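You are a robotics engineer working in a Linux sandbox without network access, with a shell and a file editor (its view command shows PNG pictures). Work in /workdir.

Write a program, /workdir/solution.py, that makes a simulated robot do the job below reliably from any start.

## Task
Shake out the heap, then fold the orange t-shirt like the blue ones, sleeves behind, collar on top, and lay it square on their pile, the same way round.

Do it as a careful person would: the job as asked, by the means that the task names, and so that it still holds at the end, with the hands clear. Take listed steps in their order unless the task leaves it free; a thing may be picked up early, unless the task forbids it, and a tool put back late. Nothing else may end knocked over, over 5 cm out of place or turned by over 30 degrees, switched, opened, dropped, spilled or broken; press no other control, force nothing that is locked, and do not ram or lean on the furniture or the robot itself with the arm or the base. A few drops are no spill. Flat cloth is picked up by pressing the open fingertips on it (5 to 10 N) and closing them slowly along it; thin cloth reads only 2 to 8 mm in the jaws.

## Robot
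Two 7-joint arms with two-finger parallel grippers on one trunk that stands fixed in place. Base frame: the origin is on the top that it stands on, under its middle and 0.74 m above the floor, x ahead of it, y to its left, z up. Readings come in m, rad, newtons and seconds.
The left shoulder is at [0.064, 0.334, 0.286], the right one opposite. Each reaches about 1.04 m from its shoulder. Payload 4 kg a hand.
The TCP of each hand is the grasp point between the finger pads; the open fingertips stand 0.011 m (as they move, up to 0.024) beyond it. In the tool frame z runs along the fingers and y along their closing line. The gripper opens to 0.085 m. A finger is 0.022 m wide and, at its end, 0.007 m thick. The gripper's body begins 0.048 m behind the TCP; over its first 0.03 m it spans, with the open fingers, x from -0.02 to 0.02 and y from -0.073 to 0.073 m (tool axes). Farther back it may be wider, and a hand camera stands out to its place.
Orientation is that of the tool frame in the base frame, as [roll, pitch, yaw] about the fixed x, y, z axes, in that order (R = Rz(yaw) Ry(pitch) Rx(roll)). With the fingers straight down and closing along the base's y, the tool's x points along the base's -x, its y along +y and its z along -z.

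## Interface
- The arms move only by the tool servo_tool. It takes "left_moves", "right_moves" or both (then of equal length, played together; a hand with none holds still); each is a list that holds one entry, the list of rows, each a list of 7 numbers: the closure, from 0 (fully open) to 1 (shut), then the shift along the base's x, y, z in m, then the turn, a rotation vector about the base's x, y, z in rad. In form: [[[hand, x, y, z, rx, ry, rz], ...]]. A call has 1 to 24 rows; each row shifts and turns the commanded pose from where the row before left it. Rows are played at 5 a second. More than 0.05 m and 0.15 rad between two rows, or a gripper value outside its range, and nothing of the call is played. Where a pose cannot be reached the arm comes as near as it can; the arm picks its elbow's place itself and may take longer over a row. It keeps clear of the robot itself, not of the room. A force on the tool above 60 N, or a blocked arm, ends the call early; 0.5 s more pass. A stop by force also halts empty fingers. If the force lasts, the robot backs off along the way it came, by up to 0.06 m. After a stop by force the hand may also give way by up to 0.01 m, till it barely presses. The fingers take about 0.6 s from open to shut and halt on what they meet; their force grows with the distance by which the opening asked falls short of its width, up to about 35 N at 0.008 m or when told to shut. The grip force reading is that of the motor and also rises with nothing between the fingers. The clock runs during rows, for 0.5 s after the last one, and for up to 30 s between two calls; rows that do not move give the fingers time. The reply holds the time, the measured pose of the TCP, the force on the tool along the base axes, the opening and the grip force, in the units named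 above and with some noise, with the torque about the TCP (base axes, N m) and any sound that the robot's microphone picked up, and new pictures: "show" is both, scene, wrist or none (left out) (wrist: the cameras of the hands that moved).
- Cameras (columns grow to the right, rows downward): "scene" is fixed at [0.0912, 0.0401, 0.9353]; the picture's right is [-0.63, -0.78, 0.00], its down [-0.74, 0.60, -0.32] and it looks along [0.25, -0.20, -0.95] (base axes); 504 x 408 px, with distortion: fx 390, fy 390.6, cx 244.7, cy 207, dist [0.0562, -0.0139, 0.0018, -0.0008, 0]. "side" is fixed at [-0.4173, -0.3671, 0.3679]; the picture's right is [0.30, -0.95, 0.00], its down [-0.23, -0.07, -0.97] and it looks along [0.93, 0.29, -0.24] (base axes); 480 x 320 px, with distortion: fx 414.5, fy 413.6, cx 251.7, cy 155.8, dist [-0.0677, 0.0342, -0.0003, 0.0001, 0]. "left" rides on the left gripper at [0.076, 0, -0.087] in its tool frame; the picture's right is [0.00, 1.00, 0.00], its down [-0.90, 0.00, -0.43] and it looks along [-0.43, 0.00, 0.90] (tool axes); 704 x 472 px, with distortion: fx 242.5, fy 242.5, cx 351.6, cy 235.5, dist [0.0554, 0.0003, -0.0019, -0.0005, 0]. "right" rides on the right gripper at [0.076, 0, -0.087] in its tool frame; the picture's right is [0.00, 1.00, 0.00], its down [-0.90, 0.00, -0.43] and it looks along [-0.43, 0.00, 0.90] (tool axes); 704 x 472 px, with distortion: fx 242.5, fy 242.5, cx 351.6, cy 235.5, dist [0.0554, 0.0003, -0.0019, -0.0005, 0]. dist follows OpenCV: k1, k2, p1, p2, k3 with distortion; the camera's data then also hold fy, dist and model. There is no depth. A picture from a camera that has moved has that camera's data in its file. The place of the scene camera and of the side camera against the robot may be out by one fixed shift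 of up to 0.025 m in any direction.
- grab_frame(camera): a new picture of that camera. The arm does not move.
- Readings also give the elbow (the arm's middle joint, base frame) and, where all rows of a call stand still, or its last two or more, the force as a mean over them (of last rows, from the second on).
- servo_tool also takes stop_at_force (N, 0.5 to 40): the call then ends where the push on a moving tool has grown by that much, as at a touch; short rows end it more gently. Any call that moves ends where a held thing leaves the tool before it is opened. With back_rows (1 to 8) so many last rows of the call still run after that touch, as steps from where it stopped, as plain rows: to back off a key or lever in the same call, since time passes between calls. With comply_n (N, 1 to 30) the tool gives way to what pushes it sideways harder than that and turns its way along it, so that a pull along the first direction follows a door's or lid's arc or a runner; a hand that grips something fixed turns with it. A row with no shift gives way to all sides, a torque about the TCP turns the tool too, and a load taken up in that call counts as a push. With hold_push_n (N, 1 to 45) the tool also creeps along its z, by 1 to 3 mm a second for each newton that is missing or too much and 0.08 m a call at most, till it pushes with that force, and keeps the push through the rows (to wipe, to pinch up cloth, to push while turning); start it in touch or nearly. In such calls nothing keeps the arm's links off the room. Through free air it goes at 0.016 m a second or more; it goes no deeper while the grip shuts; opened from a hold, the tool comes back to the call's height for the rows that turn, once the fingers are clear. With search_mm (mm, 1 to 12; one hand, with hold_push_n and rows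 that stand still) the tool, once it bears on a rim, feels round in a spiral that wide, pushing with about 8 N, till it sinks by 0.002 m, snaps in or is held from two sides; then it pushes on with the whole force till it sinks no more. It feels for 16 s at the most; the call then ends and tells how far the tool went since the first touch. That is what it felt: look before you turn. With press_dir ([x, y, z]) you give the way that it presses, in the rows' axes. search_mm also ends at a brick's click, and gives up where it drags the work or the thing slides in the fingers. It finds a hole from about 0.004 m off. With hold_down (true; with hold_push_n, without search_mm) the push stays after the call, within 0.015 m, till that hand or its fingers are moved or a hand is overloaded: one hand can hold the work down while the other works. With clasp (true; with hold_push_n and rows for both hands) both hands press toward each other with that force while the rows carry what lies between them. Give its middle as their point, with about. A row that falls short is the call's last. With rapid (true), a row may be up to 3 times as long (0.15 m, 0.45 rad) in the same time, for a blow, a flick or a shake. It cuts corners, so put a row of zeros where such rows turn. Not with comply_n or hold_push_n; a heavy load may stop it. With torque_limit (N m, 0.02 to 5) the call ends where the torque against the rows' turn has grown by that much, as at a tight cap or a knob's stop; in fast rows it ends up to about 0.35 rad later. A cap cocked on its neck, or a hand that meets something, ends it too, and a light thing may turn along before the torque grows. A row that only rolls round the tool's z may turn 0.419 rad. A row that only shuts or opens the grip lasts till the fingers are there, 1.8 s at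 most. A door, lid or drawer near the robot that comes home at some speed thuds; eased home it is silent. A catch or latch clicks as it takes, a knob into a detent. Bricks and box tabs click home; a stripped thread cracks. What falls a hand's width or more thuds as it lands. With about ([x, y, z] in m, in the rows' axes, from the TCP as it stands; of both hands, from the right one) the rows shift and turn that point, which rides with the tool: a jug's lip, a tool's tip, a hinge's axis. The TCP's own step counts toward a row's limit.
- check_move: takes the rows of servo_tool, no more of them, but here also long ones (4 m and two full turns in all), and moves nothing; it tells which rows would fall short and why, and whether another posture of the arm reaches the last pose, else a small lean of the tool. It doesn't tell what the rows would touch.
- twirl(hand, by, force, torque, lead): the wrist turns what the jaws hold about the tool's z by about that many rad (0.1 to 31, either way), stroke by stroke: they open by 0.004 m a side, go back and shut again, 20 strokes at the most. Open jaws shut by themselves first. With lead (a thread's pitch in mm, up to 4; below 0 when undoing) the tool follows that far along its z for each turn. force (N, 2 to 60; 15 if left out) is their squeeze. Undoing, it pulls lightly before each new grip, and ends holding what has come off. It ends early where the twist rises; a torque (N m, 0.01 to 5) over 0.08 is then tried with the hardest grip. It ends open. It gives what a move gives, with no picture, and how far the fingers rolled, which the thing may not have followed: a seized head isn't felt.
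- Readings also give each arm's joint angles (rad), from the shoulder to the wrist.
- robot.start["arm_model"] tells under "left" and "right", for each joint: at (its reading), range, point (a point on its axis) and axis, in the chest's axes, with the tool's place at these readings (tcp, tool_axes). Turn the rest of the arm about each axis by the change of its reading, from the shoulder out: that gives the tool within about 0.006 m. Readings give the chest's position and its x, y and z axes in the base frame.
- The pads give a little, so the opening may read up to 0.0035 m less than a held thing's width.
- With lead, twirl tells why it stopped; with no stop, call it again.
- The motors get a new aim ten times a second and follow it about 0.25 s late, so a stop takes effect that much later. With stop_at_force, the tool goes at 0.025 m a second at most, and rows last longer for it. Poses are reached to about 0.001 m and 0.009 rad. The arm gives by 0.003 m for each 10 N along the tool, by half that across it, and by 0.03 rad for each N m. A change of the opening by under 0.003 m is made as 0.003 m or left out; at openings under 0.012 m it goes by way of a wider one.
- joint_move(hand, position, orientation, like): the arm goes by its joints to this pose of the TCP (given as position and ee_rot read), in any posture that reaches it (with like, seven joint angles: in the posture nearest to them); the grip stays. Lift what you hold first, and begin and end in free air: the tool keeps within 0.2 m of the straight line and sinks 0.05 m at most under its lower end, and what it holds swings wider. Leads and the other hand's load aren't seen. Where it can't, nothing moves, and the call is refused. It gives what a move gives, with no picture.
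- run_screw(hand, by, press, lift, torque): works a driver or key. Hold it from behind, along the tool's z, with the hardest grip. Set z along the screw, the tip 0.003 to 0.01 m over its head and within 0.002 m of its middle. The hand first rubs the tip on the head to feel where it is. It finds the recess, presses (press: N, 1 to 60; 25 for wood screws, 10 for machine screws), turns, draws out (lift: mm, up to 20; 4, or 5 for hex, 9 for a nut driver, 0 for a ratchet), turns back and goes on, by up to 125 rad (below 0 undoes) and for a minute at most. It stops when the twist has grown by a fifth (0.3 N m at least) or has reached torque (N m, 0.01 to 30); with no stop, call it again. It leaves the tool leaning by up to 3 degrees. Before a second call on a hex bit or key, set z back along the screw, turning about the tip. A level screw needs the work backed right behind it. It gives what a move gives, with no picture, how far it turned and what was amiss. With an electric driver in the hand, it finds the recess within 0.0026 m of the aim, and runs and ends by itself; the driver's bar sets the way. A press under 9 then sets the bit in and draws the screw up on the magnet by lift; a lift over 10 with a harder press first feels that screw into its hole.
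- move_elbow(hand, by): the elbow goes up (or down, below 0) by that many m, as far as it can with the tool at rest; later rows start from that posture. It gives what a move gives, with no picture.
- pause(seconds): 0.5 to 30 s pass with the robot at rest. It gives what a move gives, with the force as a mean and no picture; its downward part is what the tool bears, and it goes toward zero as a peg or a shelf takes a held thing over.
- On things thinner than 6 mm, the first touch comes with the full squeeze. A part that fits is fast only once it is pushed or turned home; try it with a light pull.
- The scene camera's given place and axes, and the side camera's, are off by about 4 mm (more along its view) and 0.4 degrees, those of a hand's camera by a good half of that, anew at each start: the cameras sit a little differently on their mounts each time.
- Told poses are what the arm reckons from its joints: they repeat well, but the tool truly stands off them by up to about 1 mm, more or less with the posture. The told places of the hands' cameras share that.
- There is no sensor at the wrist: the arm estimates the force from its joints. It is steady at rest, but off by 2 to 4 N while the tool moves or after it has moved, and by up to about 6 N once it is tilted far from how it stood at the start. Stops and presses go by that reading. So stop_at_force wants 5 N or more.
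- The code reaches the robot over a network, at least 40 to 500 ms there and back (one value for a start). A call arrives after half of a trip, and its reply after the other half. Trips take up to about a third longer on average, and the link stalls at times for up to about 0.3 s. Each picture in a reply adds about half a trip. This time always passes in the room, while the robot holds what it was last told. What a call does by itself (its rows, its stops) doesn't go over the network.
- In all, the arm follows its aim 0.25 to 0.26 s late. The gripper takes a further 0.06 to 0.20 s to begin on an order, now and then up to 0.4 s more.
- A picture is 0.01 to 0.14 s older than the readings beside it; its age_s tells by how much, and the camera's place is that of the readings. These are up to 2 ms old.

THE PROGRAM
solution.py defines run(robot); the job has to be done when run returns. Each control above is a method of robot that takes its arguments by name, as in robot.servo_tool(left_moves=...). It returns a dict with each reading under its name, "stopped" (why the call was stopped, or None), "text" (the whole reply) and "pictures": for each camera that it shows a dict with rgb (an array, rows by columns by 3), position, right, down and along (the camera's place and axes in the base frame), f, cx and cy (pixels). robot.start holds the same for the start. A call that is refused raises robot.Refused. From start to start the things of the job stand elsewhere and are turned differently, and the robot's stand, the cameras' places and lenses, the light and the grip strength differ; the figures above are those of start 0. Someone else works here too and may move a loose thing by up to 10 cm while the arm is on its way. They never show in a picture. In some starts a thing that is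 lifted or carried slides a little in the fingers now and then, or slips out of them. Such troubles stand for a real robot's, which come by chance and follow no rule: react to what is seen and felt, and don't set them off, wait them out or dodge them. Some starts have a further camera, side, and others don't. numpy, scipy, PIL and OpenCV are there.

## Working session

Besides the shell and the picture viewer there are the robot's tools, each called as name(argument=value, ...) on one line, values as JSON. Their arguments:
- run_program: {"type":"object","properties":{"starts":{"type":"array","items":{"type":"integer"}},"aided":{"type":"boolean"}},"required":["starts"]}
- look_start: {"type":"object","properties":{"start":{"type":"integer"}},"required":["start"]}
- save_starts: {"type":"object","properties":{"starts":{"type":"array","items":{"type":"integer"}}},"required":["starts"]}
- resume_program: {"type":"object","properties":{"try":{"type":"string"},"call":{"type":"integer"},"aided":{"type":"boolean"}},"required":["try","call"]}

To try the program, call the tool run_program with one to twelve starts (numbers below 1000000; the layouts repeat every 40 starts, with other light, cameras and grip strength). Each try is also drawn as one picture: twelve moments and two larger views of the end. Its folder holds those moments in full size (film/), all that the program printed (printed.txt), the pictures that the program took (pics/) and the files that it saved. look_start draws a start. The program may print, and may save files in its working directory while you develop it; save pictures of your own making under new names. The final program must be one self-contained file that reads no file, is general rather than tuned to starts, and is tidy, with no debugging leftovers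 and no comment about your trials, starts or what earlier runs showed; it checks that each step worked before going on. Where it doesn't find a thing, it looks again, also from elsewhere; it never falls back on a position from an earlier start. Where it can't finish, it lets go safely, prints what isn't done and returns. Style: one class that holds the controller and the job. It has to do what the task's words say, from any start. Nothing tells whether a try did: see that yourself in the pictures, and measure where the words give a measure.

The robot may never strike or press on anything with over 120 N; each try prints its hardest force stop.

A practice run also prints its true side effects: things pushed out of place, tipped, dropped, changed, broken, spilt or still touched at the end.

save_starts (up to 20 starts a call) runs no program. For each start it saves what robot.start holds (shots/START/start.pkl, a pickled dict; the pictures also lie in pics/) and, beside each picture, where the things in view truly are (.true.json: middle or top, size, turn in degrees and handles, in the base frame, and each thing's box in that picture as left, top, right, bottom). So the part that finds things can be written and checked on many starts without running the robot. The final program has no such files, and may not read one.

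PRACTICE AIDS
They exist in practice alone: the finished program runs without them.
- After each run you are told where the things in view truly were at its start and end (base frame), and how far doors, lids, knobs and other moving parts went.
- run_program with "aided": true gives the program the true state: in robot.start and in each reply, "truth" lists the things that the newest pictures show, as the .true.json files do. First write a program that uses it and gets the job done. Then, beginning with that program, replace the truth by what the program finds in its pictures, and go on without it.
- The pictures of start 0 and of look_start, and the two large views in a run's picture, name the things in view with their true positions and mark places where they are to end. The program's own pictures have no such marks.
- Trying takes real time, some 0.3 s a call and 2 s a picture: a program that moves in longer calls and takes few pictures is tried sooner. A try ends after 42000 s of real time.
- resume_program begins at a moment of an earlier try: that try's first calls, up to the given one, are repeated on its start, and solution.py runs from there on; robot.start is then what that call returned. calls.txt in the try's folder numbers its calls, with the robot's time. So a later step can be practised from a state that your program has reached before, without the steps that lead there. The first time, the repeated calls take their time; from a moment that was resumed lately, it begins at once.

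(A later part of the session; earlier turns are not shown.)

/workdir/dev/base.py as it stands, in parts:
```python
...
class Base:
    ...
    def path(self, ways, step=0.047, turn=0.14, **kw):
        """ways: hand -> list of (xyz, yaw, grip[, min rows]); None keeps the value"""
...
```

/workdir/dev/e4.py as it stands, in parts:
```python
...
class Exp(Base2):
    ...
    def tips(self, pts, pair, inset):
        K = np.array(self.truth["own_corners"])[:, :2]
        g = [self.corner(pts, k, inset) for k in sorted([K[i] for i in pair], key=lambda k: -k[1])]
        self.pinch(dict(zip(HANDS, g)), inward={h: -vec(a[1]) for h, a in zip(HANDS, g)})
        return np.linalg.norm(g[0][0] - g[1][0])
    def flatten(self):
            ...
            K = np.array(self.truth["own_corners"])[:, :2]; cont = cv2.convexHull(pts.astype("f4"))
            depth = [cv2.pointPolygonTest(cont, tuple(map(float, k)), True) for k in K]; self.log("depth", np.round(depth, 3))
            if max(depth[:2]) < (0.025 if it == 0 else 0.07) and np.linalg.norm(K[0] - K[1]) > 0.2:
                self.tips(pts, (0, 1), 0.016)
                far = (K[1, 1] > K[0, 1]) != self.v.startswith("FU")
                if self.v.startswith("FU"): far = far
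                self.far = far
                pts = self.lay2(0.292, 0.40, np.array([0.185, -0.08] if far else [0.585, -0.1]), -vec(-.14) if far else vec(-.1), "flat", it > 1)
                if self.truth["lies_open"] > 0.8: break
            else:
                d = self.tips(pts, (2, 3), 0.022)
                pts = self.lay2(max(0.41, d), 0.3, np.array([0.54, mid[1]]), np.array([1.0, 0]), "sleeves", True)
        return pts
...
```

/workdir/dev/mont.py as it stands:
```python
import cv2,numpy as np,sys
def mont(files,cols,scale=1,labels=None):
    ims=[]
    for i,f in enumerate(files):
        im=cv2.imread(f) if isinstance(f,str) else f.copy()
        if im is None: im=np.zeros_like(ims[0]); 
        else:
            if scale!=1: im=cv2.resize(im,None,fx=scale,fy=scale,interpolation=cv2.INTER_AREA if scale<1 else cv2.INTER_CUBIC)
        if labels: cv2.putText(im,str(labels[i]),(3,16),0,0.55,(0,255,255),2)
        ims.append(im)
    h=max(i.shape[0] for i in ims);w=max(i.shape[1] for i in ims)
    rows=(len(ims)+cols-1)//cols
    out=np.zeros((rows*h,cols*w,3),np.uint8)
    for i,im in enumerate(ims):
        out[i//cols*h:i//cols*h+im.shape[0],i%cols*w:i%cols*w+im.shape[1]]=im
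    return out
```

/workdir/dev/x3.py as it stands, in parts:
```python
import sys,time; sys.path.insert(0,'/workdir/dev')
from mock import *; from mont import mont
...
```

run_program(starts=[72,112,152,192,232,272,312,352,392,432,472,512], aided=true)

```text
start 72: the program ran to its end; ended at 215 s after 93 calls; force stops 0; side effects: none; picture: runs/008_start72/film.png
truly, at the start (base frame, m): orange t-shirt middle [0.371, -0.108, 0.028], its own corners (two of the hem, then the upper outer ends) [[0.434, -0.09, 0.002], [0.363, -0.031, 0.002], [0.323, -0.024, 0.001], [0.452, -0.154, 0.001]], the middle of its top edge [0.275, -0.143, 0.002], 20% lying open; folded blue t-shirt middle [0.427, 0.242, 0.031], turned 84.0 degrees; folded blue t-shirt middle [0.429, 0.256, 0.01], turned 81.0 degrees
truly, at the end (base frame, m): orange t-shirt middle [0.476, 0.073, 0.034], its own corners (two of the hem, then the upper outer ends) [[0.508, 0.022, 0.002], [0.534, -0.044, 0.001], [0.552, 0.012, 0.018], [0.454, 0.176, 0.052]], the middle of its top edge [0.465, 0.177, 0.059], 23% lying open; folded blue t-shirt middle [0.427, 0.242, 0.031], turned 84.0 degrees; folded blue t-shirt middle [0.429, 0.256, 0.01], turned 81.0 degrees
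HO.a

start 112: the program ran to its end; ended at 168 s after 77 calls; force stops 0; side effects: none; picture: runs/008_start112/film.png
truly, at the start (base frame, m): orange t-shirt middle [0.371, -0.108, 0.028], its own corners (two of the hem, then the upper outer ends) [[0.434, -0.09, 0.002], [0.363, -0.031, 0.002], [0.323, -0.024, 0.001], [0.452, -0.154, 0.001]], the middle of its top edge [0.275, -0.143, 0.002], 20% lying open; folded blue t-shirt middle [0.427, 0.242, 0.031], turned 84.0 degrees; folded blue t-shirt middle [0.429, 0.256, 0.01], turned 81.0 degrees
truly, at the end (base frame, m): orange t-shirt middle [0.446, 0.388, 0.029], its own corners (two of the hem, then the upper outer ends) [[0.385, 0.398, 0.025], [0.439, 0.186, 0.059], [0.505, 0.458, 0.001], [0.379, 0.496, 0.005]], the middle of its top edge [0.452, 0.475, 0.019], 27% lying open; folded blue t-shirt middle [0.423, 0.239, 0.031], turned 84.0 degrees; folded blue t-shirt middle [0.426, 0.253, 0.01], turned 81.0 degrees
HO.b
error

start 152: the program ran to its end; ended at 188 s after 91 calls; force stops 0; side effects: none; picture: runs/008_start152/film.png
truly, at the start (base frame, m): orange t-shirt middle [0.371, -0.108, 0.028], its own corners (two of the hem, then the upper outer ends) [[0.434, -0.09, 0.002], [0.363, -0.031, 0.002], [0.323, -0.024, 0.001], [0.452, -0.154, 0.001]], the middle of its top edge [0.275, -0.143, 0.002], 20% lying open; folded blue t-shirt middle [0.427, 0.242, 0.031], turned 84.0 degrees; folded blue t-shirt middle [0.429, 0.256, 0.01], turned 81.0 degrees
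truly, at the end (base frame, m): orange t-shirt middle [0.425, 0.253, 0.061], its own corners (two of the hem, then the upper outer ends) [[0.531, 0.323, 0.041], [0.33, 0.307, 0.081], [0.411, 0.298, 0.063], [0.431, 0.15, 0.033]], the middle of its top edge [0.319, 0.27, 0.058], 27% lying open; folded blue t-shirt middle [0.427, 0.242, 0.031], turned 84.0 degrees; folded blue t-shirt middle [0.429, 0.256, 0.01], turned 81.0 degrees
HO.side

start 192: the program ran to its end; ended at 169 s after 72 calls; force stops 0; side effects: none; picture: runs/008_start192/film.png
truly, at the start (base frame, m): orange t-shirt middle [0.371, -0.108, 0.028], its own corners (two of the hem, then the upper outer ends) [[0.434, -0.09, 0.002], [0.363, -0.031, 0.002], [0.323, -0.024, 0.001], [0.452, -0.154, 0.001]], the middle of its top edge [0.275, -0.143, 0.002], 20% lying open; folded blue t-shirt middle [0.427, 0.242, 0.031], turned 84.0 degrees; folded blue t-shirt middle [0.429, 0.256, 0.01], turned 81.0 degrees
truly, at the end (base frame, m): orange t-shirt middle [0.237, -0.157, 0.015], its own corners (two of the hem, then the upper outer ends) [[0.163, -0.23, 0.021], [0.224, 0.057, 0.002], [0.296, -0.171, 0.001], [0.347, -0.278, 0.001]], the middle of its top edge [0.149, -0.242, 0.033], 32% lying open; folded blue t-shirt middle [0.427, 0.242, 0.031], turned 84.0 degrees; folded blue t-shirt middle [0.429, 0.256, 0.01], turned 81.0 degrees
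HO.d
error

start 232: the program ran to its end; ended at 188 s after 89 calls; force stops 0; side effects: none; picture: runs/008_start232/film.png
truly, at the start (base frame, m): orange t-shirt middle [0.371, -0.108, 0.028], its own corners (two of the hem, then the upper outer ends) [[0.434, -0.09, 0.002], [0.363, -0.031, 0.002], [0.323, -0.024, 0.001], [0.452, -0.154, 0.001]], the middle of its top edge [0.275, -0.143, 0.002], 20% lying open; folded blue t-shirt middle [0.427, 0.242, 0.031], turned 84.0 degrees; folded blue t-shirt middle [0.429, 0.256, 0.01], turned 81.0 degrees
truly, at the end (base frame, m): orange t-shirt middle [0.441, 0.224, 0.06], its own corners (two of the hem, then the upper outer ends) [[0.352, 0.356, 0.022], [0.553, 0.358, 0.005], [0.481, 0.2, 0.042], [0.441, 0.168, 0.079]], the middle of its top edge [0.364, 0.152, 0.047], 24% lying open; folded blue t-shirt middle [0.427, 0.242, 0.031], turned 84.0 degrees; folded blue t-shirt middle [0.429, 0.256, 0.01], turned 81.0 degrees
CO.a

start 272: the program ran to its end; ended at 208 s after 79 calls; force stops 0; side effects: none; picture: runs/008_start272/film.png
truly, at the start (base frame, m): orange t-shirt middle [0.371, -0.108, 0.028], its own corners (two of the hem, then the upper outer ends) [[0.434, -0.09, 0.002], [0.363, -0.031, 0.002], [0.323, -0.024, 0.001], [0.452, -0.154, 0.001]], the middle of its top edge [0.275, -0.143, 0.002], 20% lying open; folded blue t-shirt middle [0.427, 0.242, 0.031], turned 84.0 degrees; folded blue t-shirt middle [0.429, 0.256, 0.01], turned 81.0 degrees
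truly, at the end (base frame, m): orange t-shirt middle [0.278, -0.118, 0.014], its own corners (two of the hem, then the upper outer ends) [[0.161, -0.137, 0.027], [0.172, -0.04, 0.016], [0.333, -0.092, 0.008], [0.258, -0.114, 0.01]], the middle of its top edge [0.226, -0.07, 0.023], 28% lying open; folded blue t-shirt middle [0.427, 0.242, 0.031], turned 84.0 degrees; folded blue t-shirt middle [0.429, 0.256, 0.01], turned 81.0 degrees
CO.drag
error

start 312: the program ran to its end; ended at 221 s after 94 calls; force stops 0; side effects: none; picture: runs/008_start312/film.png
truly, at the start (base frame, m): orange t-shirt middle [0.371, -0.108, 0.028], its own corners (two of the hem, then the upper outer ends) [[0.434, -0.09, 0.002], [0.363, -0.031, 0.002], [0.323, -0.024, 0.001], [0.452, -0.154, 0.001]], the middle of its top edge [0.275, -0.143, 0.002], 20% lying open; folded blue t-shirt middle [0.427, 0.242, 0.031], turned 84.0 degrees; folded blue t-shirt middle [0.429, 0.256, 0.01], turned 81.0 degrees
truly, at the end (base frame, m): orange t-shirt middle [0.413, 0.24, 0.053], its own corners (two of the hem, then the upper outer ends) [[0.273, 0.157, 0.016], [0.362, 0.34, 0.043], [0.407, 0.226, 0.049], [0.409, 0.141, 0.042]], the middle of its top edge [0.345, 0.303, 0.051], 30% lying open; folded blue t-shirt middle [0.427, 0.243, 0.031], turned 84.0 degrees; folded blue t-shirt middle [0.429, 0.256, 0.01], turned 81.0 degrees
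CO.carry

start 352: the program ran to its end; ended at 189 s after 81 calls; force stops 0; side effects: none; picture: runs/008_start352/film.png
truly, at the start (base frame, m): orange t-shirt middle [0.371, -0.108, 0.028], its own corners (two of the hem, then the upper outer ends) [[0.434, -0.09, 0.002], [0.363, -0.031, 0.002], [0.323, -0.024, 0.001], [0.452, -0.154, 0.001]], the middle of its top edge [0.275, -0.143, 0.002], 20% lying open; folded blue t-shirt middle [0.427, 0.242, 0.031], turned 84.0 degrees; folded blue t-shirt middle [0.429, 0.256, 0.01], turned 81.0 degrees
truly, at the end (base frame, m): orange t-shirt middle [0.531, 0.09, 0.022], its own corners (two of the hem, then the upper outer ends) [[0.404, 0.013, 0.019], [0.384, 0.096, 0.002], [0.518, 0.14, 0.001], [0.501, 0.085, 0.063]], the middle of its top edge [0.633, 0.112, -0.007], 24% lying open; folded blue t-shirt middle [0.426, 0.244, 0.031], turned 85.0 degrees; folded blue t-shirt middle [0.428, 0.257, 0.01], turned 82.0 degrees
UL.a
error

start 392: the program ran to its end; ended at 109 s after 43 calls; force stops 0; side effects: none; picture: runs/008_start392/film.png
truly, at the start (base frame, m): orange t-shirt middle [0.371, -0.108, 0.028], its own corners (two of the hem, then the upper outer ends) [[0.434, -0.09, 0.002], [0.363, -0.032, 0.002], [0.323, -0.025, 0.001], [0.452, -0.155, 0.001]], the middle of its top edge [0.275, -0.143, 0.002], 20% lying open; folded blue t-shirt middle [0.427, 0.242, 0.031], turned 84.0 degrees; folded blue t-shirt middle [0.429, 0.256, 0.01], turned 81.0 degrees
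truly, at the end (base frame, m): orange t-shirt middle [0.417, -0.084, 0.006], its own corners (two of the hem, then the upper outer ends) [[0.567, -0.247, 0.024], [0.578, 0.035, 0.022], [0.298, 0.089, 0.018], [0.316, -0.232, 0.001]], the middle of its top edge [0.233, -0.049, 0.002], 80% lying open; folded blue t-shirt middle [0.427, 0.242, 0.031], turned 84.0 degrees; folded blue t-shirt middle [0.429, 0.256, 0.01], turned 81.0 degrees
FU.a
solution.py:242: RuntimeWarning: Mean of empty slice.
  out = unit(k - near.mean(0))
  ret = um.true_divide(
error

start 432: the program ran to its end; ended at 164 s after 79 calls; force stops 0; side effects: none; picture: runs/008_start432/film.png
truly, at the start (base frame, m): orange t-shirt middle [0.371, -0.108, 0.028], its own corners (two of the hem, then the upper outer ends) [[0.434, -0.09, 0.002], [0.363, -0.031, 0.002], [0.323, -0.024, 0.001], [0.452, -0.154, 0.001]], the middle of its top edge [0.275, -0.143, 0.002], 20% lying open; folded blue t-shirt middle [0.427, 0.242, 0.031], turned 84.0 degrees; folded blue t-shirt middle [0.429, 0.256, 0.01], turned 81.0 degrees
truly, at the end (base frame, m): orange t-shirt middle [0.25, -0.154, 0.013], its own corners (two of the hem, then the upper outer ends) [[0.161, -0.239, 0.006], [0.217, 0.024, 0.002], [0.261, -0.088, 0.001], [0.39, -0.249, 0.001]], the middle of its top edge [0.165, -0.245, 0.021], 35% lying open; folded blue t-shirt middle [0.427, 0.242, 0.031], turned 84.0 degrees; folded blue t-shirt middle [0.429, 0.256, 0.01], turned 81.0 degrees
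CO.fold
error

start 472: the program ran to its end; ended at 213 s after 92 calls; force stops 0; side effects: none; picture: runs/008_start472/film.png
truly, at the start (base frame, m): orange t-shirt middle [0.371, -0.108, 0.028], its own corners (two of the hem, then the upper outer ends) [[0.434, -0.09, 0.002], [0.363, -0.031, 0.002], [0.323, -0.024, 0.001], [0.452, -0.154, 0.001]], the middle of its top edge [0.275, -0.143, 0.002], 20% lying open; folded blue t-shirt middle [0.427, 0.242, 0.031], turned 84.0 degrees; folded blue t-shirt middle [0.429, 0.256, 0.01], turned 81.0 degrees
truly, at the end (base frame, m): orange t-shirt middle [0.491, 0.142, 0.029], its own corners (two of the hem, then the upper outer ends) [[0.343, 0.122, 0.01], [0.364, 0.31, 0.057], [0.594, 0.116, 0.024], [0.453, 0.054, 0.02]], the middle of its top edge [0.583, -0.002, 0.002], 45% lying open; folded blue t-shirt middle [0.427, 0.242, 0.031], turned 84.0 degrees; folded blue t-shirt middle [0.429, 0.256, 0.01], turned 81.0 degrees
HO.c

start 512: the program ran to its end; ended at 176 s after 81 calls; force stops 0; side effects: none; picture: runs/008_start512/film.png
truly, at the start (base frame, m): orange t-shirt middle [0.371, -0.108, 0.028], its own corners (two of the hem, then the upper outer ends) [[0.434, -0.09, 0.002], [0.363, -0.031, 0.002], [0.323, -0.024, 0.001], [0.452, -0.154, 0.001]], the middle of its top edge [0.275, -0.143, 0.002], 20% lying open; folded blue t-shirt middle [0.427, 0.242, 0.031], turned 84.0 degrees; folded blue t-shirt middle [0.429, 0.256, 0.01], turned 81.0 degrees
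truly, at the end (base frame, m): orange t-shirt middle [0.403, 0.236, 0.049], its own corners (two of the hem, then the upper outer ends) [[0.259, 0.205, 0.006], [0.268, 0.299, 0.002], [0.467, 0.333, 0.052], [0.444, 0.213, 0.052]], the middle of its top edge [0.352, 0.257, 0.047], 32% lying open; folded blue t-shirt middle [0.427, 0.242, 0.031], turned 84.0 degrees; folded blue t-shirt middle [0.429, 0.256, 0.01], turned 81.0 degrees
UL.low
```

```bash
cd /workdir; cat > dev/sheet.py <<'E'
import sys,glob,re; sys.path.insert(0,'/workdir/dev')
from mont import *
run,pat,out=sys.argv[1],sys.argv[2],sys.argv[3]; S=sys.argv[4].split(','); sc=float(sys.argv[5]) if len(sys.argv)>5 else .8
rows=[]
for s in S:
    fs=[f for f in sorted(glob.glob(f'/workdir/runs/{run}_start{s}/m*.png')) if re.search(pat,f.split('/')[-1])]
    r=[]
    for f in fs:
        im=cv2.imread(f)
        if im.shape[0]==500: im=im[70:350,250:550] if 'end' not in f else im[50:330,100:400]
        elif im.shape[1]==480: im=im[20:300,90:390] if not re.search('over|down|mid|slide',f) else im[20:300,180:480]
        else: im=im[20:300,10:310]
        im=im.copy(); cv2.putText(im,s+' '+f.split('/')[-1][1:-4],(3,16),0,.55,(0,255,255),2); r.append(im)
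    rows.append(r)
n=max(map(len,rows)); cv2.imwrite(f'/workdir/v/{out}.png',mont([x for r in rows for x in r+[None]*(n-len(r))],n,sc))
E
python3 dev/sheet.py 008 '_(flat|side|half|end|under)' a 72,112,152,192,232,272 .95; python3 dev/sheet.py 008 '_(flat|side|half|end|under)' b 312,352,392,432,472,512 .95; for s in 72 112 152 192 232 272 312 352 392 432 472 512; do echo $s $(grep -E "^span|EMPTY|stopped:|SHORT" runs/008_start$s/log.txt | cut -c1-24) $(grep -E "^\[" runs/008_start$s/log.txt | tail -1 | cut -c1-20) $(tail -2 runs/008_start$s/log.txt | grep Error | cut -c1-60); done
```

```text
72 span 0.37763462942467446 stopped: stopped in ro SHORT left [ 0.469 -0. SHORT right [ 0.416 -0 [208.5 / 3895s] look
112 span 0.37940665570672 SHORT left [0.205 0.06 SHORT left [0.209 0.06 stopped: stopped in ro SHORT left [0.22 0.09 SHORT left [0.54 0.09 SHORT left [0.539 0.09 SHORT right [ 0.54 -0 SHORT right [0.453 0.2 stopped: stopped in ro [167.3 / 4154s] look
152 span 0.39041474018453287 SHORT left [0.54 0.09 SHORT right [ 0.541 -0 [183.2 / 3509s] look
192 span 0.39470150229917933 SHORT left [0.621 0.00 SHORT right [ 0.581 -0 SHORT left [0.205 0.06 SHORT right [ 0.169 -0 stopped: stopped in ro SHORT left [ 0.127 -0. SHORT right [0.177 0.0 SHORT left [ 0.145 -0. SHORT right [0.194 0.0 stopped: stopped in ro SHORT left [ 0.277 -0. SHORT right [0.301 0.0 [162.2 / 3549s] look ValueError: zero-size array to reduction operation minimum w
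232 span 0.3795688745362237 SHORT right [ 0.482 -0 SHORT right [ 0.458 -0 SHORT left [ 0.221 -0. SHORT right [ 0.2 -0 SHORT right [0.369 0.0 SHORT left [0.36 0.5 SHORT left [0.45 0.24 SHORT right [ 0.36 -0. [177.3 / 3690s] look
272 span 0.39506527329224794 EMPTY ['right'] [193.3 / 3826s] look ValueError: zero-size array to reduction operation minimum w
312 span 0.3798706950756735 EMPTY ['right'] stopped: stopped in ro SHORT left [0.382 0.19 SHORT right [0.359 0.0 [215.5 / 4132s] look
352 span 0.3923725624356476 stopped: stopped in ro SHORT left [0.22 0.09 SHORT right [ 0.22 -0 stopped: stopped in ro SHORT left [0.22 0.09 SHORT right [ 0.22 -0 SHORT left [ 0.311 -0. stopped: stopped in ro SHORT left [0.22 0.09 SHORT right [ 0.22 -0 stopped: stopped in ro SHORT left [0.22 0.09 SHORT right [ 0.22 -0 SHORT left [0.532 0.11 SHORT left [0.22 0.09 SHORT right [ 0.22 -0 stopped: stopped in ro SHORT left [0.22 0.09 SHORT right [ 0.22 -0 SHORT left [0.54 0.09 SHORT right [ 0.54 -0 SHORT left [0.539 0.08 SHORT right [ 0.541 -0 SHORT left [ 0.454 -0. SHORT left [0.416 0.03 SHORT right [0.45 0.0 SHORT left [0.36 0.5 [187.7 / 4396s] look
392 span 0.3879383820236755 [106.1 / 1905s] look ValueError: Found zero norm quaternions in `quat`.
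432 span 0.39187423680929184 SHORT left [0.621 0.00 SHORT left [0.205 0.06 SHORT left [0.21 0.06 SHORT left [0.621 0.00 SHORT right [ 0.581 -0 SHORT left [0.205 0.06 SHORT right [ 0.165 -0 SHORT right [ 0.171 -0 SHORT left [ 0.162 -0. SHORT right [0.177 0.0 stopped: stopped in ro SHORT left [ 0.18 -0. SHORT right [0.195 0.0 SHORT left [ 0.18 -0. SHORT right [0.195 0.0 EMPTY ['left', 'right'] SHORT left [0.232 0.05 SHORT right [ 0.274 -0 SHORT left [ 0.18 -0. SHORT right [0.195 0.0 SHORT left [ 0.28 -0. SHORT right [0.278 0.0 SHORT left [0.243 0.05 SHORT right [ 0.286 -0 stopped: stopped in ro SHORT right [ 0.3 -0 SHORT left [0.36 0.5 [162.0 / 3406s] look
472 span 0.3978178687839178 SHORT right [ 0.541 -0 SHORT right [ 0.529 -0 SHORT right [ 0.44 -0 [206.8 / 3832s] look
512 span 0.39754301823036264 [169.5 / 3407s] lookTraceback (most recent call last):
  File "/workdir/dev/sheet.py", line 15, in <module>
    n=max(map(len,rows)); cv2.imwrite(f'/workdir/v/{out}.png',mont([x for r in rows for x in r+[None]*(n-len(r))],n,sc))
                                                              ~~~~^^^^^^^^^^^^^^^^^^^^^^^^^^^^^^^^^^^^^^^^^^^^^^^^^^^^^
  File "/workdir/dev/mont.py", line 5, in mont
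    im=cv2.imread(f) if isinstance(f,str) else f.copy()
                                               ^^^^^^
AttributeError: 'NoneType' object has no attribute 'copy'
Traceback (most recent call last):
  File "/workdir/dev/sheet.py", line 15, in <module>
    n=max(map(len,rows)); cv2.imwrite(f'/workdir/v/{out}.png',mont([x for r in rows for x in r+[None]*(n-len(r))],n,sc))
                                                              ~~~~^^^^^^^^^^^^^^^^^^^^^^^^^^^^^^^^^^^^^^^^^^^^^^^^^^^^^
  File "/workdir/dev/mont.py", line 5, in mont
    im=cv2.imread(f) if isinstance(f,str) else f.copy()
                                               ^^^^^^
AttributeError: 'NoneType' object has no attribute 'copy'
```

View /workdir/v/a.png

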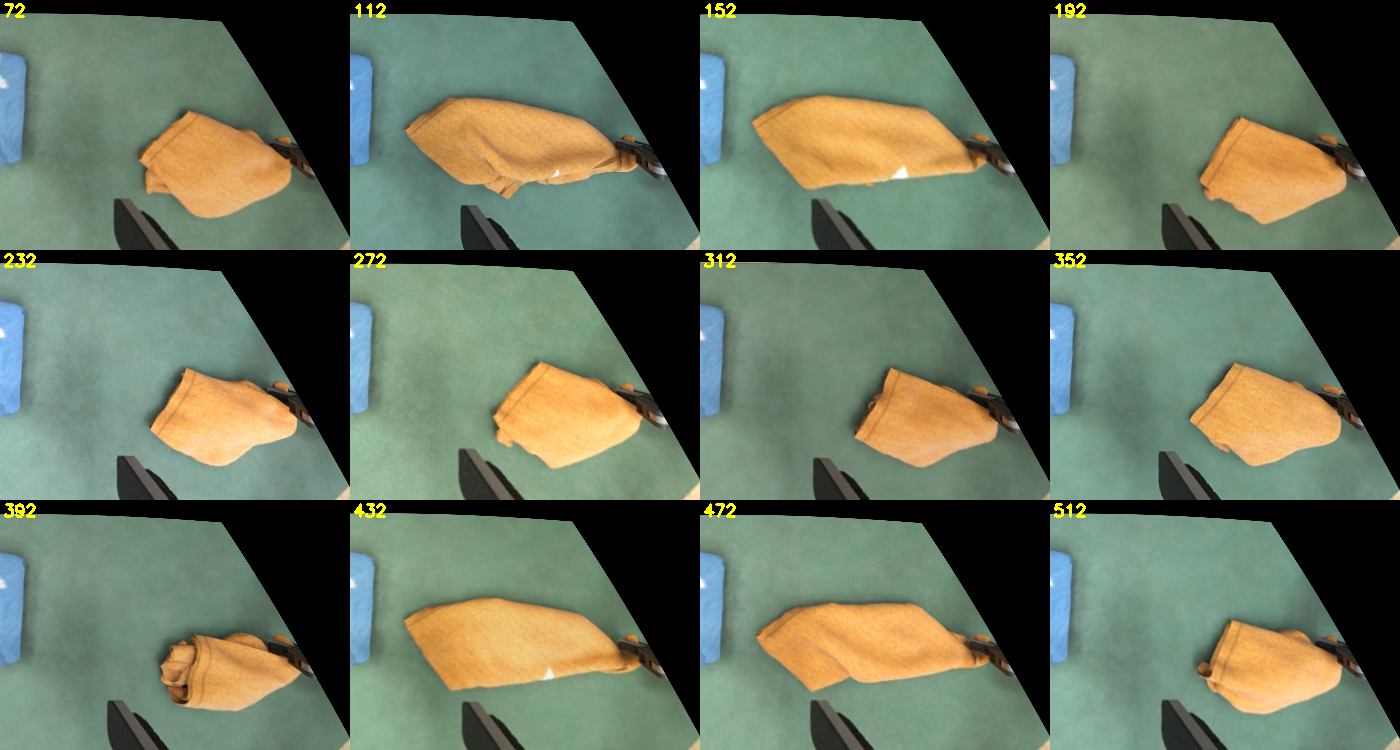

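View /workdir/v/b.png

```text
The path /workdir/v/b.png does not exist. Please provide a valid path.
```

```bash
cd /workdir; sed -i 's/r+\[None\]\*(n-len(r))/r+[np.zeros((280,300,3),"u1")]*(n-len(r))/' dev/sheet.py; python3 dev/sheet.py 008 '_(diam|sleeves|flat|side|half|end|under)' a 72,112,152,192,232,272 .72; python3 dev/sheet.py 008 '_(diam|sleeves|flat|side|half|end|under)' b 312,352,392,432,472,512 .72
```

```text
(no output)
```

View /workdir/v/a.png

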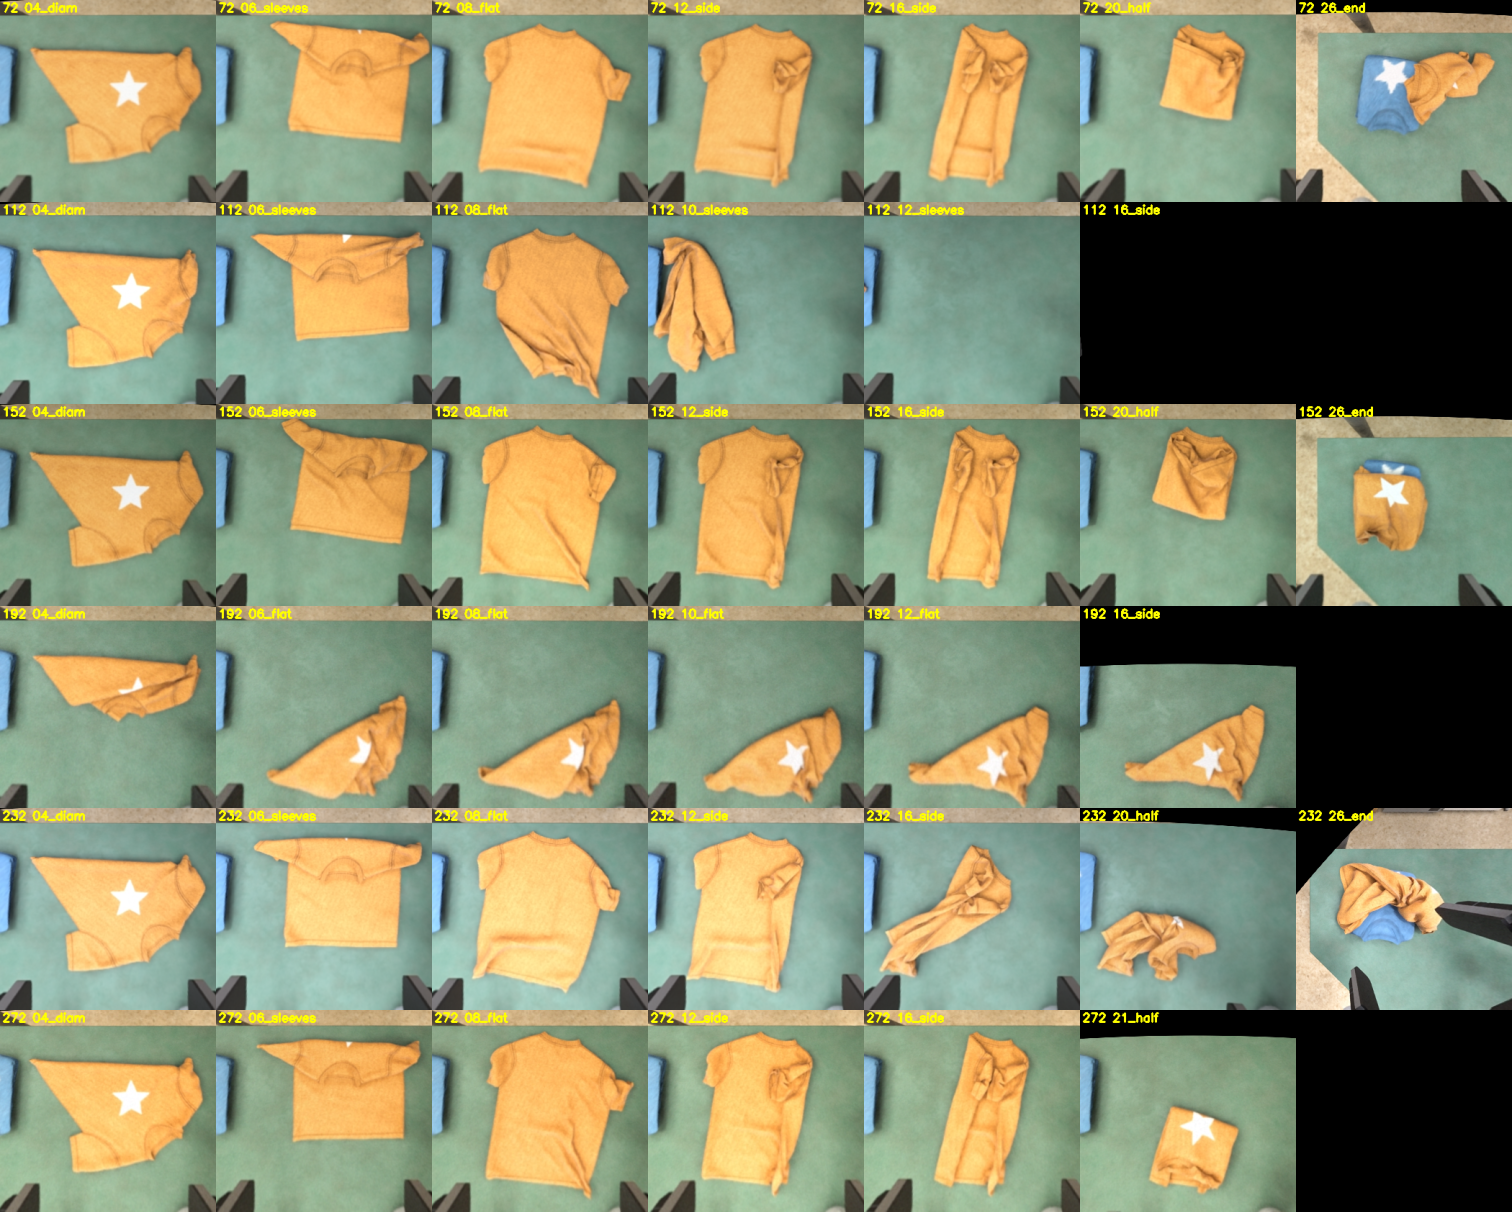

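View /workdir/v/b.png

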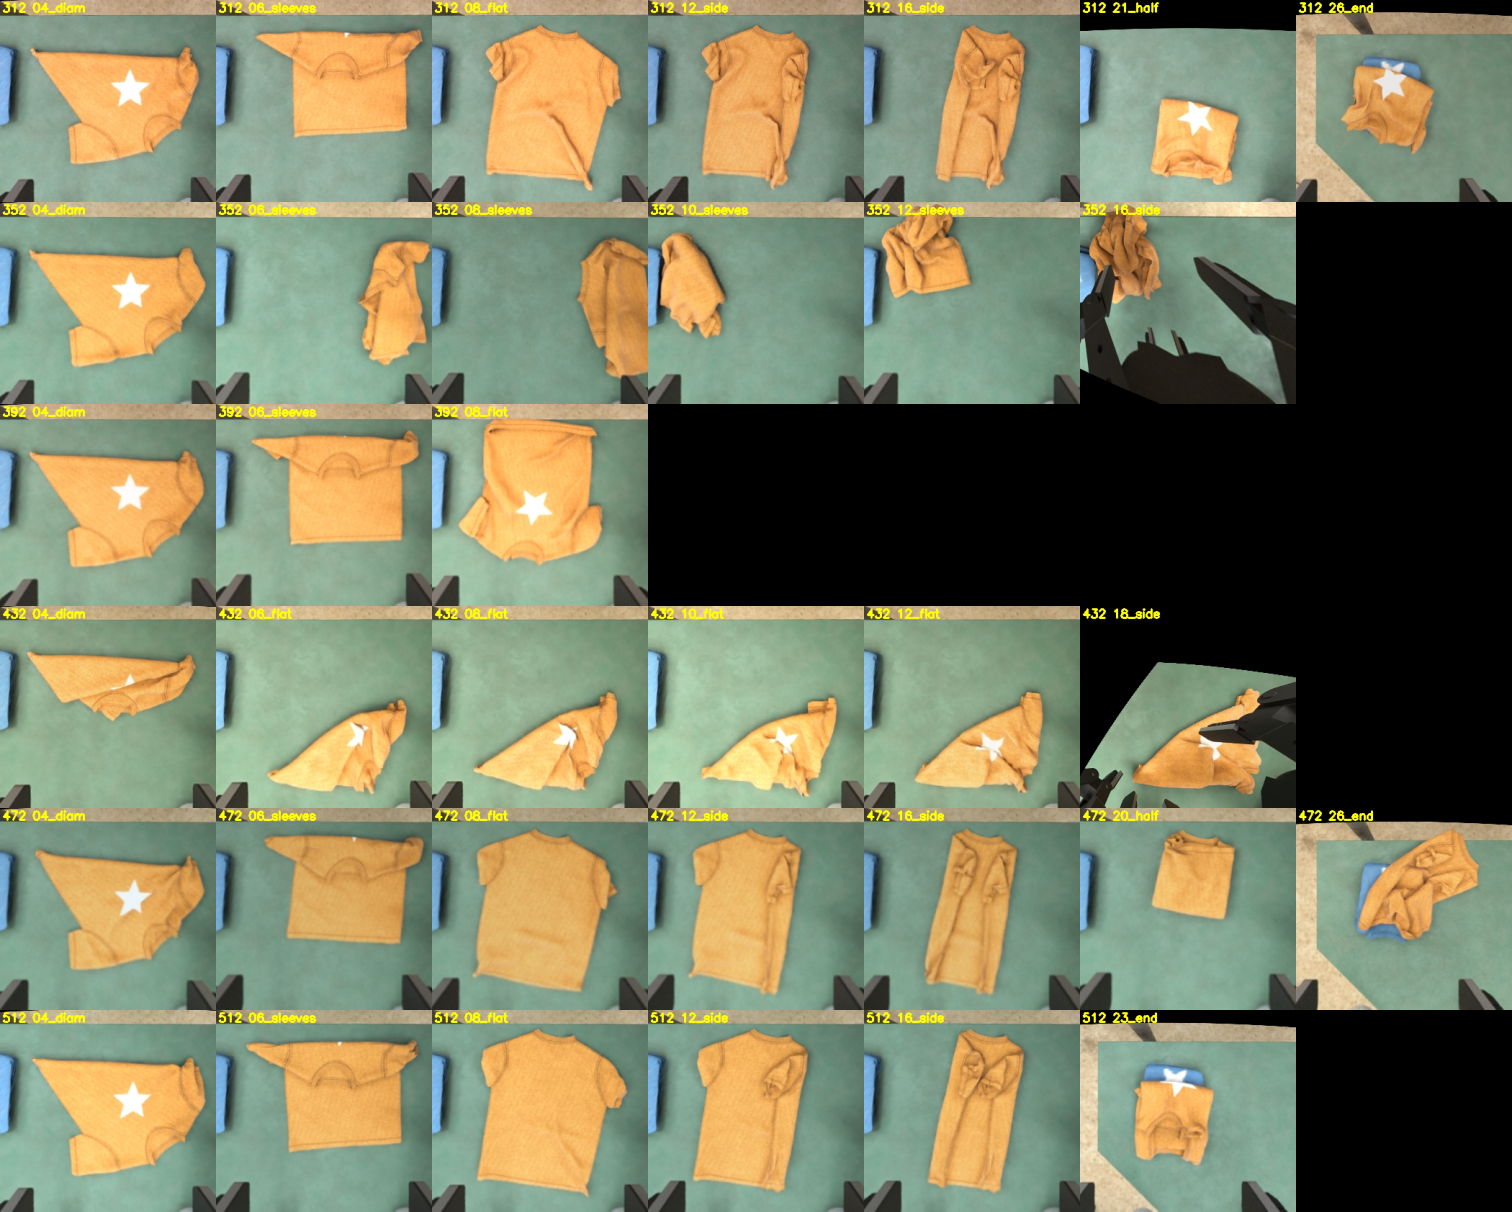

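```bash
cd /workdir; python3 - <<'E'
import sys,glob; sys.path.insert(0,'dev')
from mont import *
def g(s,p): return cv2.imread(sorted(glob.glob(f'runs/008_start{s}/m*{p}.png'))[-1])
ims=[g(512,'flat')[80:350,270:530],g(512,'_side')[80:350,270:530],g(512,'end')[90:300,130:330],g(312,'_half')[150:350,300:500]]
ims=[cv2.resize(i,(480,480),interpolation=cv2.INTER_CUBIC) for i in ims]
ims+=[cv2.resize(g(512,k)[:,160:],(480,480),interpolation=cv2.INTER_CUBIC) for k in ('sover','smid','sdown')]+[cv2.resize(g(512,'slift')[:,60:380],(480,480),interpolation=cv2.INTER_CUBIC)]
cv2.imwrite('v/a.png',mont(ims,4))
E
sed -n '/^frame/,$p' runs/008_start512/log.txt | sed 's/own_corners//; s/lies_open//' | cut -c1-200 | uniq; grep -h -A1 "stopped:" runs/008_start{72,112,312,352}/log.txt | cut -c1-200 | head -12
```

```text
frame [ 0.18178337 -0.07711016] [ 0.98092928 -0.19436499]
side 1 [0.126 0.024] [0.179 0.289] 0.09460921865019656
[107.4 / 1954s] pinched w0.036 still 1 l [0.1797, -0.2059, 0.0266] F[0.4, -1.5, 2.4] w0.0031 r [0.4314, -0.3101, 0.0278] F[-0.9, -1.0, 4.3] w0.0037
   truth {'': [[0.151, -0.203, 0.015], [0.192, 0.071, 0.012], [0.506, 0.018, 0.001], [0.434, -0.305, 0.0]], 'neck': [0.583, -0.143, 0.002], '': 0.88, 'top_z': 0.029}
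   truth {'': [[0.162, -0.145, 0.027], [0.192, 0.071, 0.012], [0.506, 0.018, 0.001], [0.462, -0.158, 0.015]], 'neck': [0.583, -0.142, 0.002], '': 0.72, 'top_z': 0.038}
[110.8 / 2072s] side l [0.1924, -0.1454, 0.0392] F[0.4, 0.0, 1.5] w0.0031 r [0.4623, -0.1434, 0.0376] F[-0.6, 0.3, -1.7] w0.0031
   truth {'': [[0.17, -0.124, 0.016], [0.192, 0.071, 0.012], [0.506, 0.018, 0.001], [0.458, -0.157, 0.019]], 'neck': [0.583, -0.142, 0.002], '': 0.72, 'top_z': 0.029}
[117.9 / 2150s] looked side l [0.3612, 0.4986, 0.3301] F[-0.3, 0.3, 0.7] w0.0853 r [0.4482, -0.1185, 0.4191] F[-0.8, 0.4, -2.1] w0.0853
posture left [-0.51  0.09  0.    1.69  0.    1.36  0.51] [-0.562, 0.094, -0.058, 1.688, 0.009, 1.363, 0.503] 120.5
  extent [-0.202 -0.018] [0.099 0.419]
side -1 [-0.125  0.006] [-0.176  0.307] -0.09397456733724124
[125.6 / 2287s] pinched w0.036 still 1 l [0.5195, 0.0367, 0.03] F[1.2, 3.3, 8.8] w0.0068 r [0.2132, 0.045, 0.0266] F[-1.3, 1.0, 0.6] w0.0024
   truth {'': [[0.169, -0.123, 0.015], [0.194, 0.054, 0.02], [0.506, 0.017, 0.0], [0.458, -0.157, 0.019]], 'neck': [0.584, -0.142, 0.002], '': 0.71, 'top_z': 0.029}
   truth {'': [[0.168, -0.125, 0.015], [0.18, -0.008, 0.035], [0.494, -0.093, 0.027], [0.458, -0.157, 0.019]], 'neck': [0.584, -0.142, 0.002], '': 0.55, 'top_z': 0.035}
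[128.2 / 2504s] side l [0.4835, -0.126, 0.0364] F[-0.3, 0.3, 1.6] w0.0024 r [0.1995, -0.0178, 0.0393] F[-0.7, 0.3, -0.1] w0.0024
   truth {'': [[0.168, -0.125, 0.015], [0.174, -0.025, 0.017], [0.501, -0.086, 0.028], [0.457, -0.163, 0.02]], 'neck': [0.583, -0.142, 0.002], '': 0.55, 'top_z': 0.031}
[136.4 / 2625s] looked side l [0.3603, 0.4993, 0.3305] F[1.2, 0.4, 0.7] w0.0847 r [0.4472, -0.1172, 0.4185] F[-0.6, -0.8, -0.7] w0.0853
posture left [-0.51  0.09  0.    1.69  0.    1.36  0.51] [-0.398, 0.084, 0.131, 1.695, -0.01, 1.363, 0.532] 138.9
  extent [-0.1   -0.022] [0.099 0.421]
strip 0.4260936268952064 [array([-0.096,  0.099]), array([-0.099,  0.099]), array([-0.097,  0.097]), array([-0.096,  0.096]), array([-0.094,  0.096])]
ends {'left': array([-0.064,  0.39 ]), 'right': array([0.065, 0.376])}
[145.8 / 2752s] pinched w0.05 still 1 l [0.5738, -0.0863, 0.0288] F[1.8, -1.4, 4.9] w0.0027 r [0.5348, -0.2154, 0.0294] F[1.0, 0.2, 5.4] w0.0041
   truth {'': [[0.168, -0.126, 0.015], [0.175, -0.025, 0.017], [0.503, -0.085, 0.028], [0.461, -0.159, 0.02]], 'neck': [0.575, -0.145, 0.005], '': 0.54, 'top_z': 0.031}
   truth {'': [[0.251, -0.139, 0.054], [0.264, -0.071, 0.034], [0.249, -0.008, 0.307], [0.229, -0.138, 0.352]], 'neck': [0.302, -0.106, 0.431], '': 0.09, 'top_z': 0.462}
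[150.2 / 2966s] lift l [0.285, -0.0323, 0.4764] F[-0.1, 1.2, 1.0] w0.002 r [0.2595, -0.157, 0.4766] F[-0.2, -1.6, -1.2] w0.0027
   truth {'': [[0.281, 0.211, 0.057], [0.276, 0.293, 0.038], [0.27, 0.356, 0.314], [0.256, 0.192, 0.357]], 'neck': [0.325, 0.251, 0.442], '': 0.09, 'top_z': 0.468}
[154.1 / 3060s] over l [0.3046, 0.3263, 0.4809] F[1.3, -0.3, 1.7] w0.002 r [0.2908, 0.1852, 0.4812] F[-1.4, -0.9, -1.9] w0.0027
   truth {'': [[0.259, 0.205, 0.006], [0.268, 0.299, 0.002], [0.482, 0.333, 0.09], [0.498, 0.192, 0.116]], 'neck': [0.58, 0.224, 0.184], '': 0.41, 'top_z': 0.215}
[158.0 / 3170s] mid l [0.5637, 0.2981, 0.2314] F[-0.2, 0.3, -0.1] w0.002 r [0.5476, 0.1589, 0.2301] F[-1.3, 0.2, -2.4] w0.0027
   truth {'': [[0.259, 0.205, 0.006], [0.268, 0.299, 0.002], [0.469, 0.333, 0.05], [0.441, 0.211, 0.056]], 'neck': [0.364, 0.255, 0.075], '': 0.31, 'top_z': 0.093}
[161.5 / 3308s] down l [0.3649, 0.3193, 0.0882] F[1.3, 0.0, 1.9] w0.002 r [0.3513, 0.1785, 0.0888] F[-0.7, 1.2, 0.4] w0.0027
   truth {'': [[0.259, 0.205, 0.006], [0.268, 0.299, 0.002], [0.467, 0.333, 0.052], [0.444, 0.213, 0.052]], 'neck': [0.352, 0.257, 0.047], '': 0.32, 'top_z': 0.082}
[169.5 / 3407s] looked end l [0.4499, 0.2427, 0.4196] F[-1.0, 1.1, 0.7] w0.0853 r [0.3605, -0.4982, 0.3309] F[0.4, -0.6, -1.7] w0.0853
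posture left [ 0.22  0.21  0.    1.26  0.    1.67 -0.22] [0.25, 0.206, 0.044, 1.265, -0.007, 1.667, -0.206] 176.2
  stopped: stopped in row 4 (left hand): the held thing left the tool; the commanded pose is now the measured one
  SHORT left [ 0.469 -0.063  0.27 ] [ 0.5313 -0.0759  0.1104] [0.909, 0.909, 0.569, 1.19, -0.642, 1.155, -1.627]
--
  stopped: stopped in row 11 (right hand): the held thing left the tool; the commanded pose is now the measured one
[105.0 / 2455s] hang l [0.2192, 0.0976, 0.3807] F[-0.7, 0.0, -2.6] w0.0052 r [0.2201, -0.3129, 0.3801] F[-0.9, 1.3, 0.8] w0.0
--
  stopped: stopped in row 7 (right hand): the held thing left the tool; the commanded pose is now the measured one
   truth {'own_corners': [[0.385, 0.398, 0.025], [0.439, 0.186, 0.059], [0.505, 0.458, 0.001], [0.379, 0.496, 0.005]], 'neck': [0.452, 0.475, 0.019], 'lies_open': 0.27, 'top_z': 0.081}
--
  stopped: stopped in row 3 (right hand): the held thing left the tool; the commanded pose is now the measured one
  SHORT left [0.382 0.199 0.155] [ 0.2878 -0.0269  0.1069] [0.691, 0.578, -0.445, 1.866, 0.344, 0.771, -1.314]
--
```

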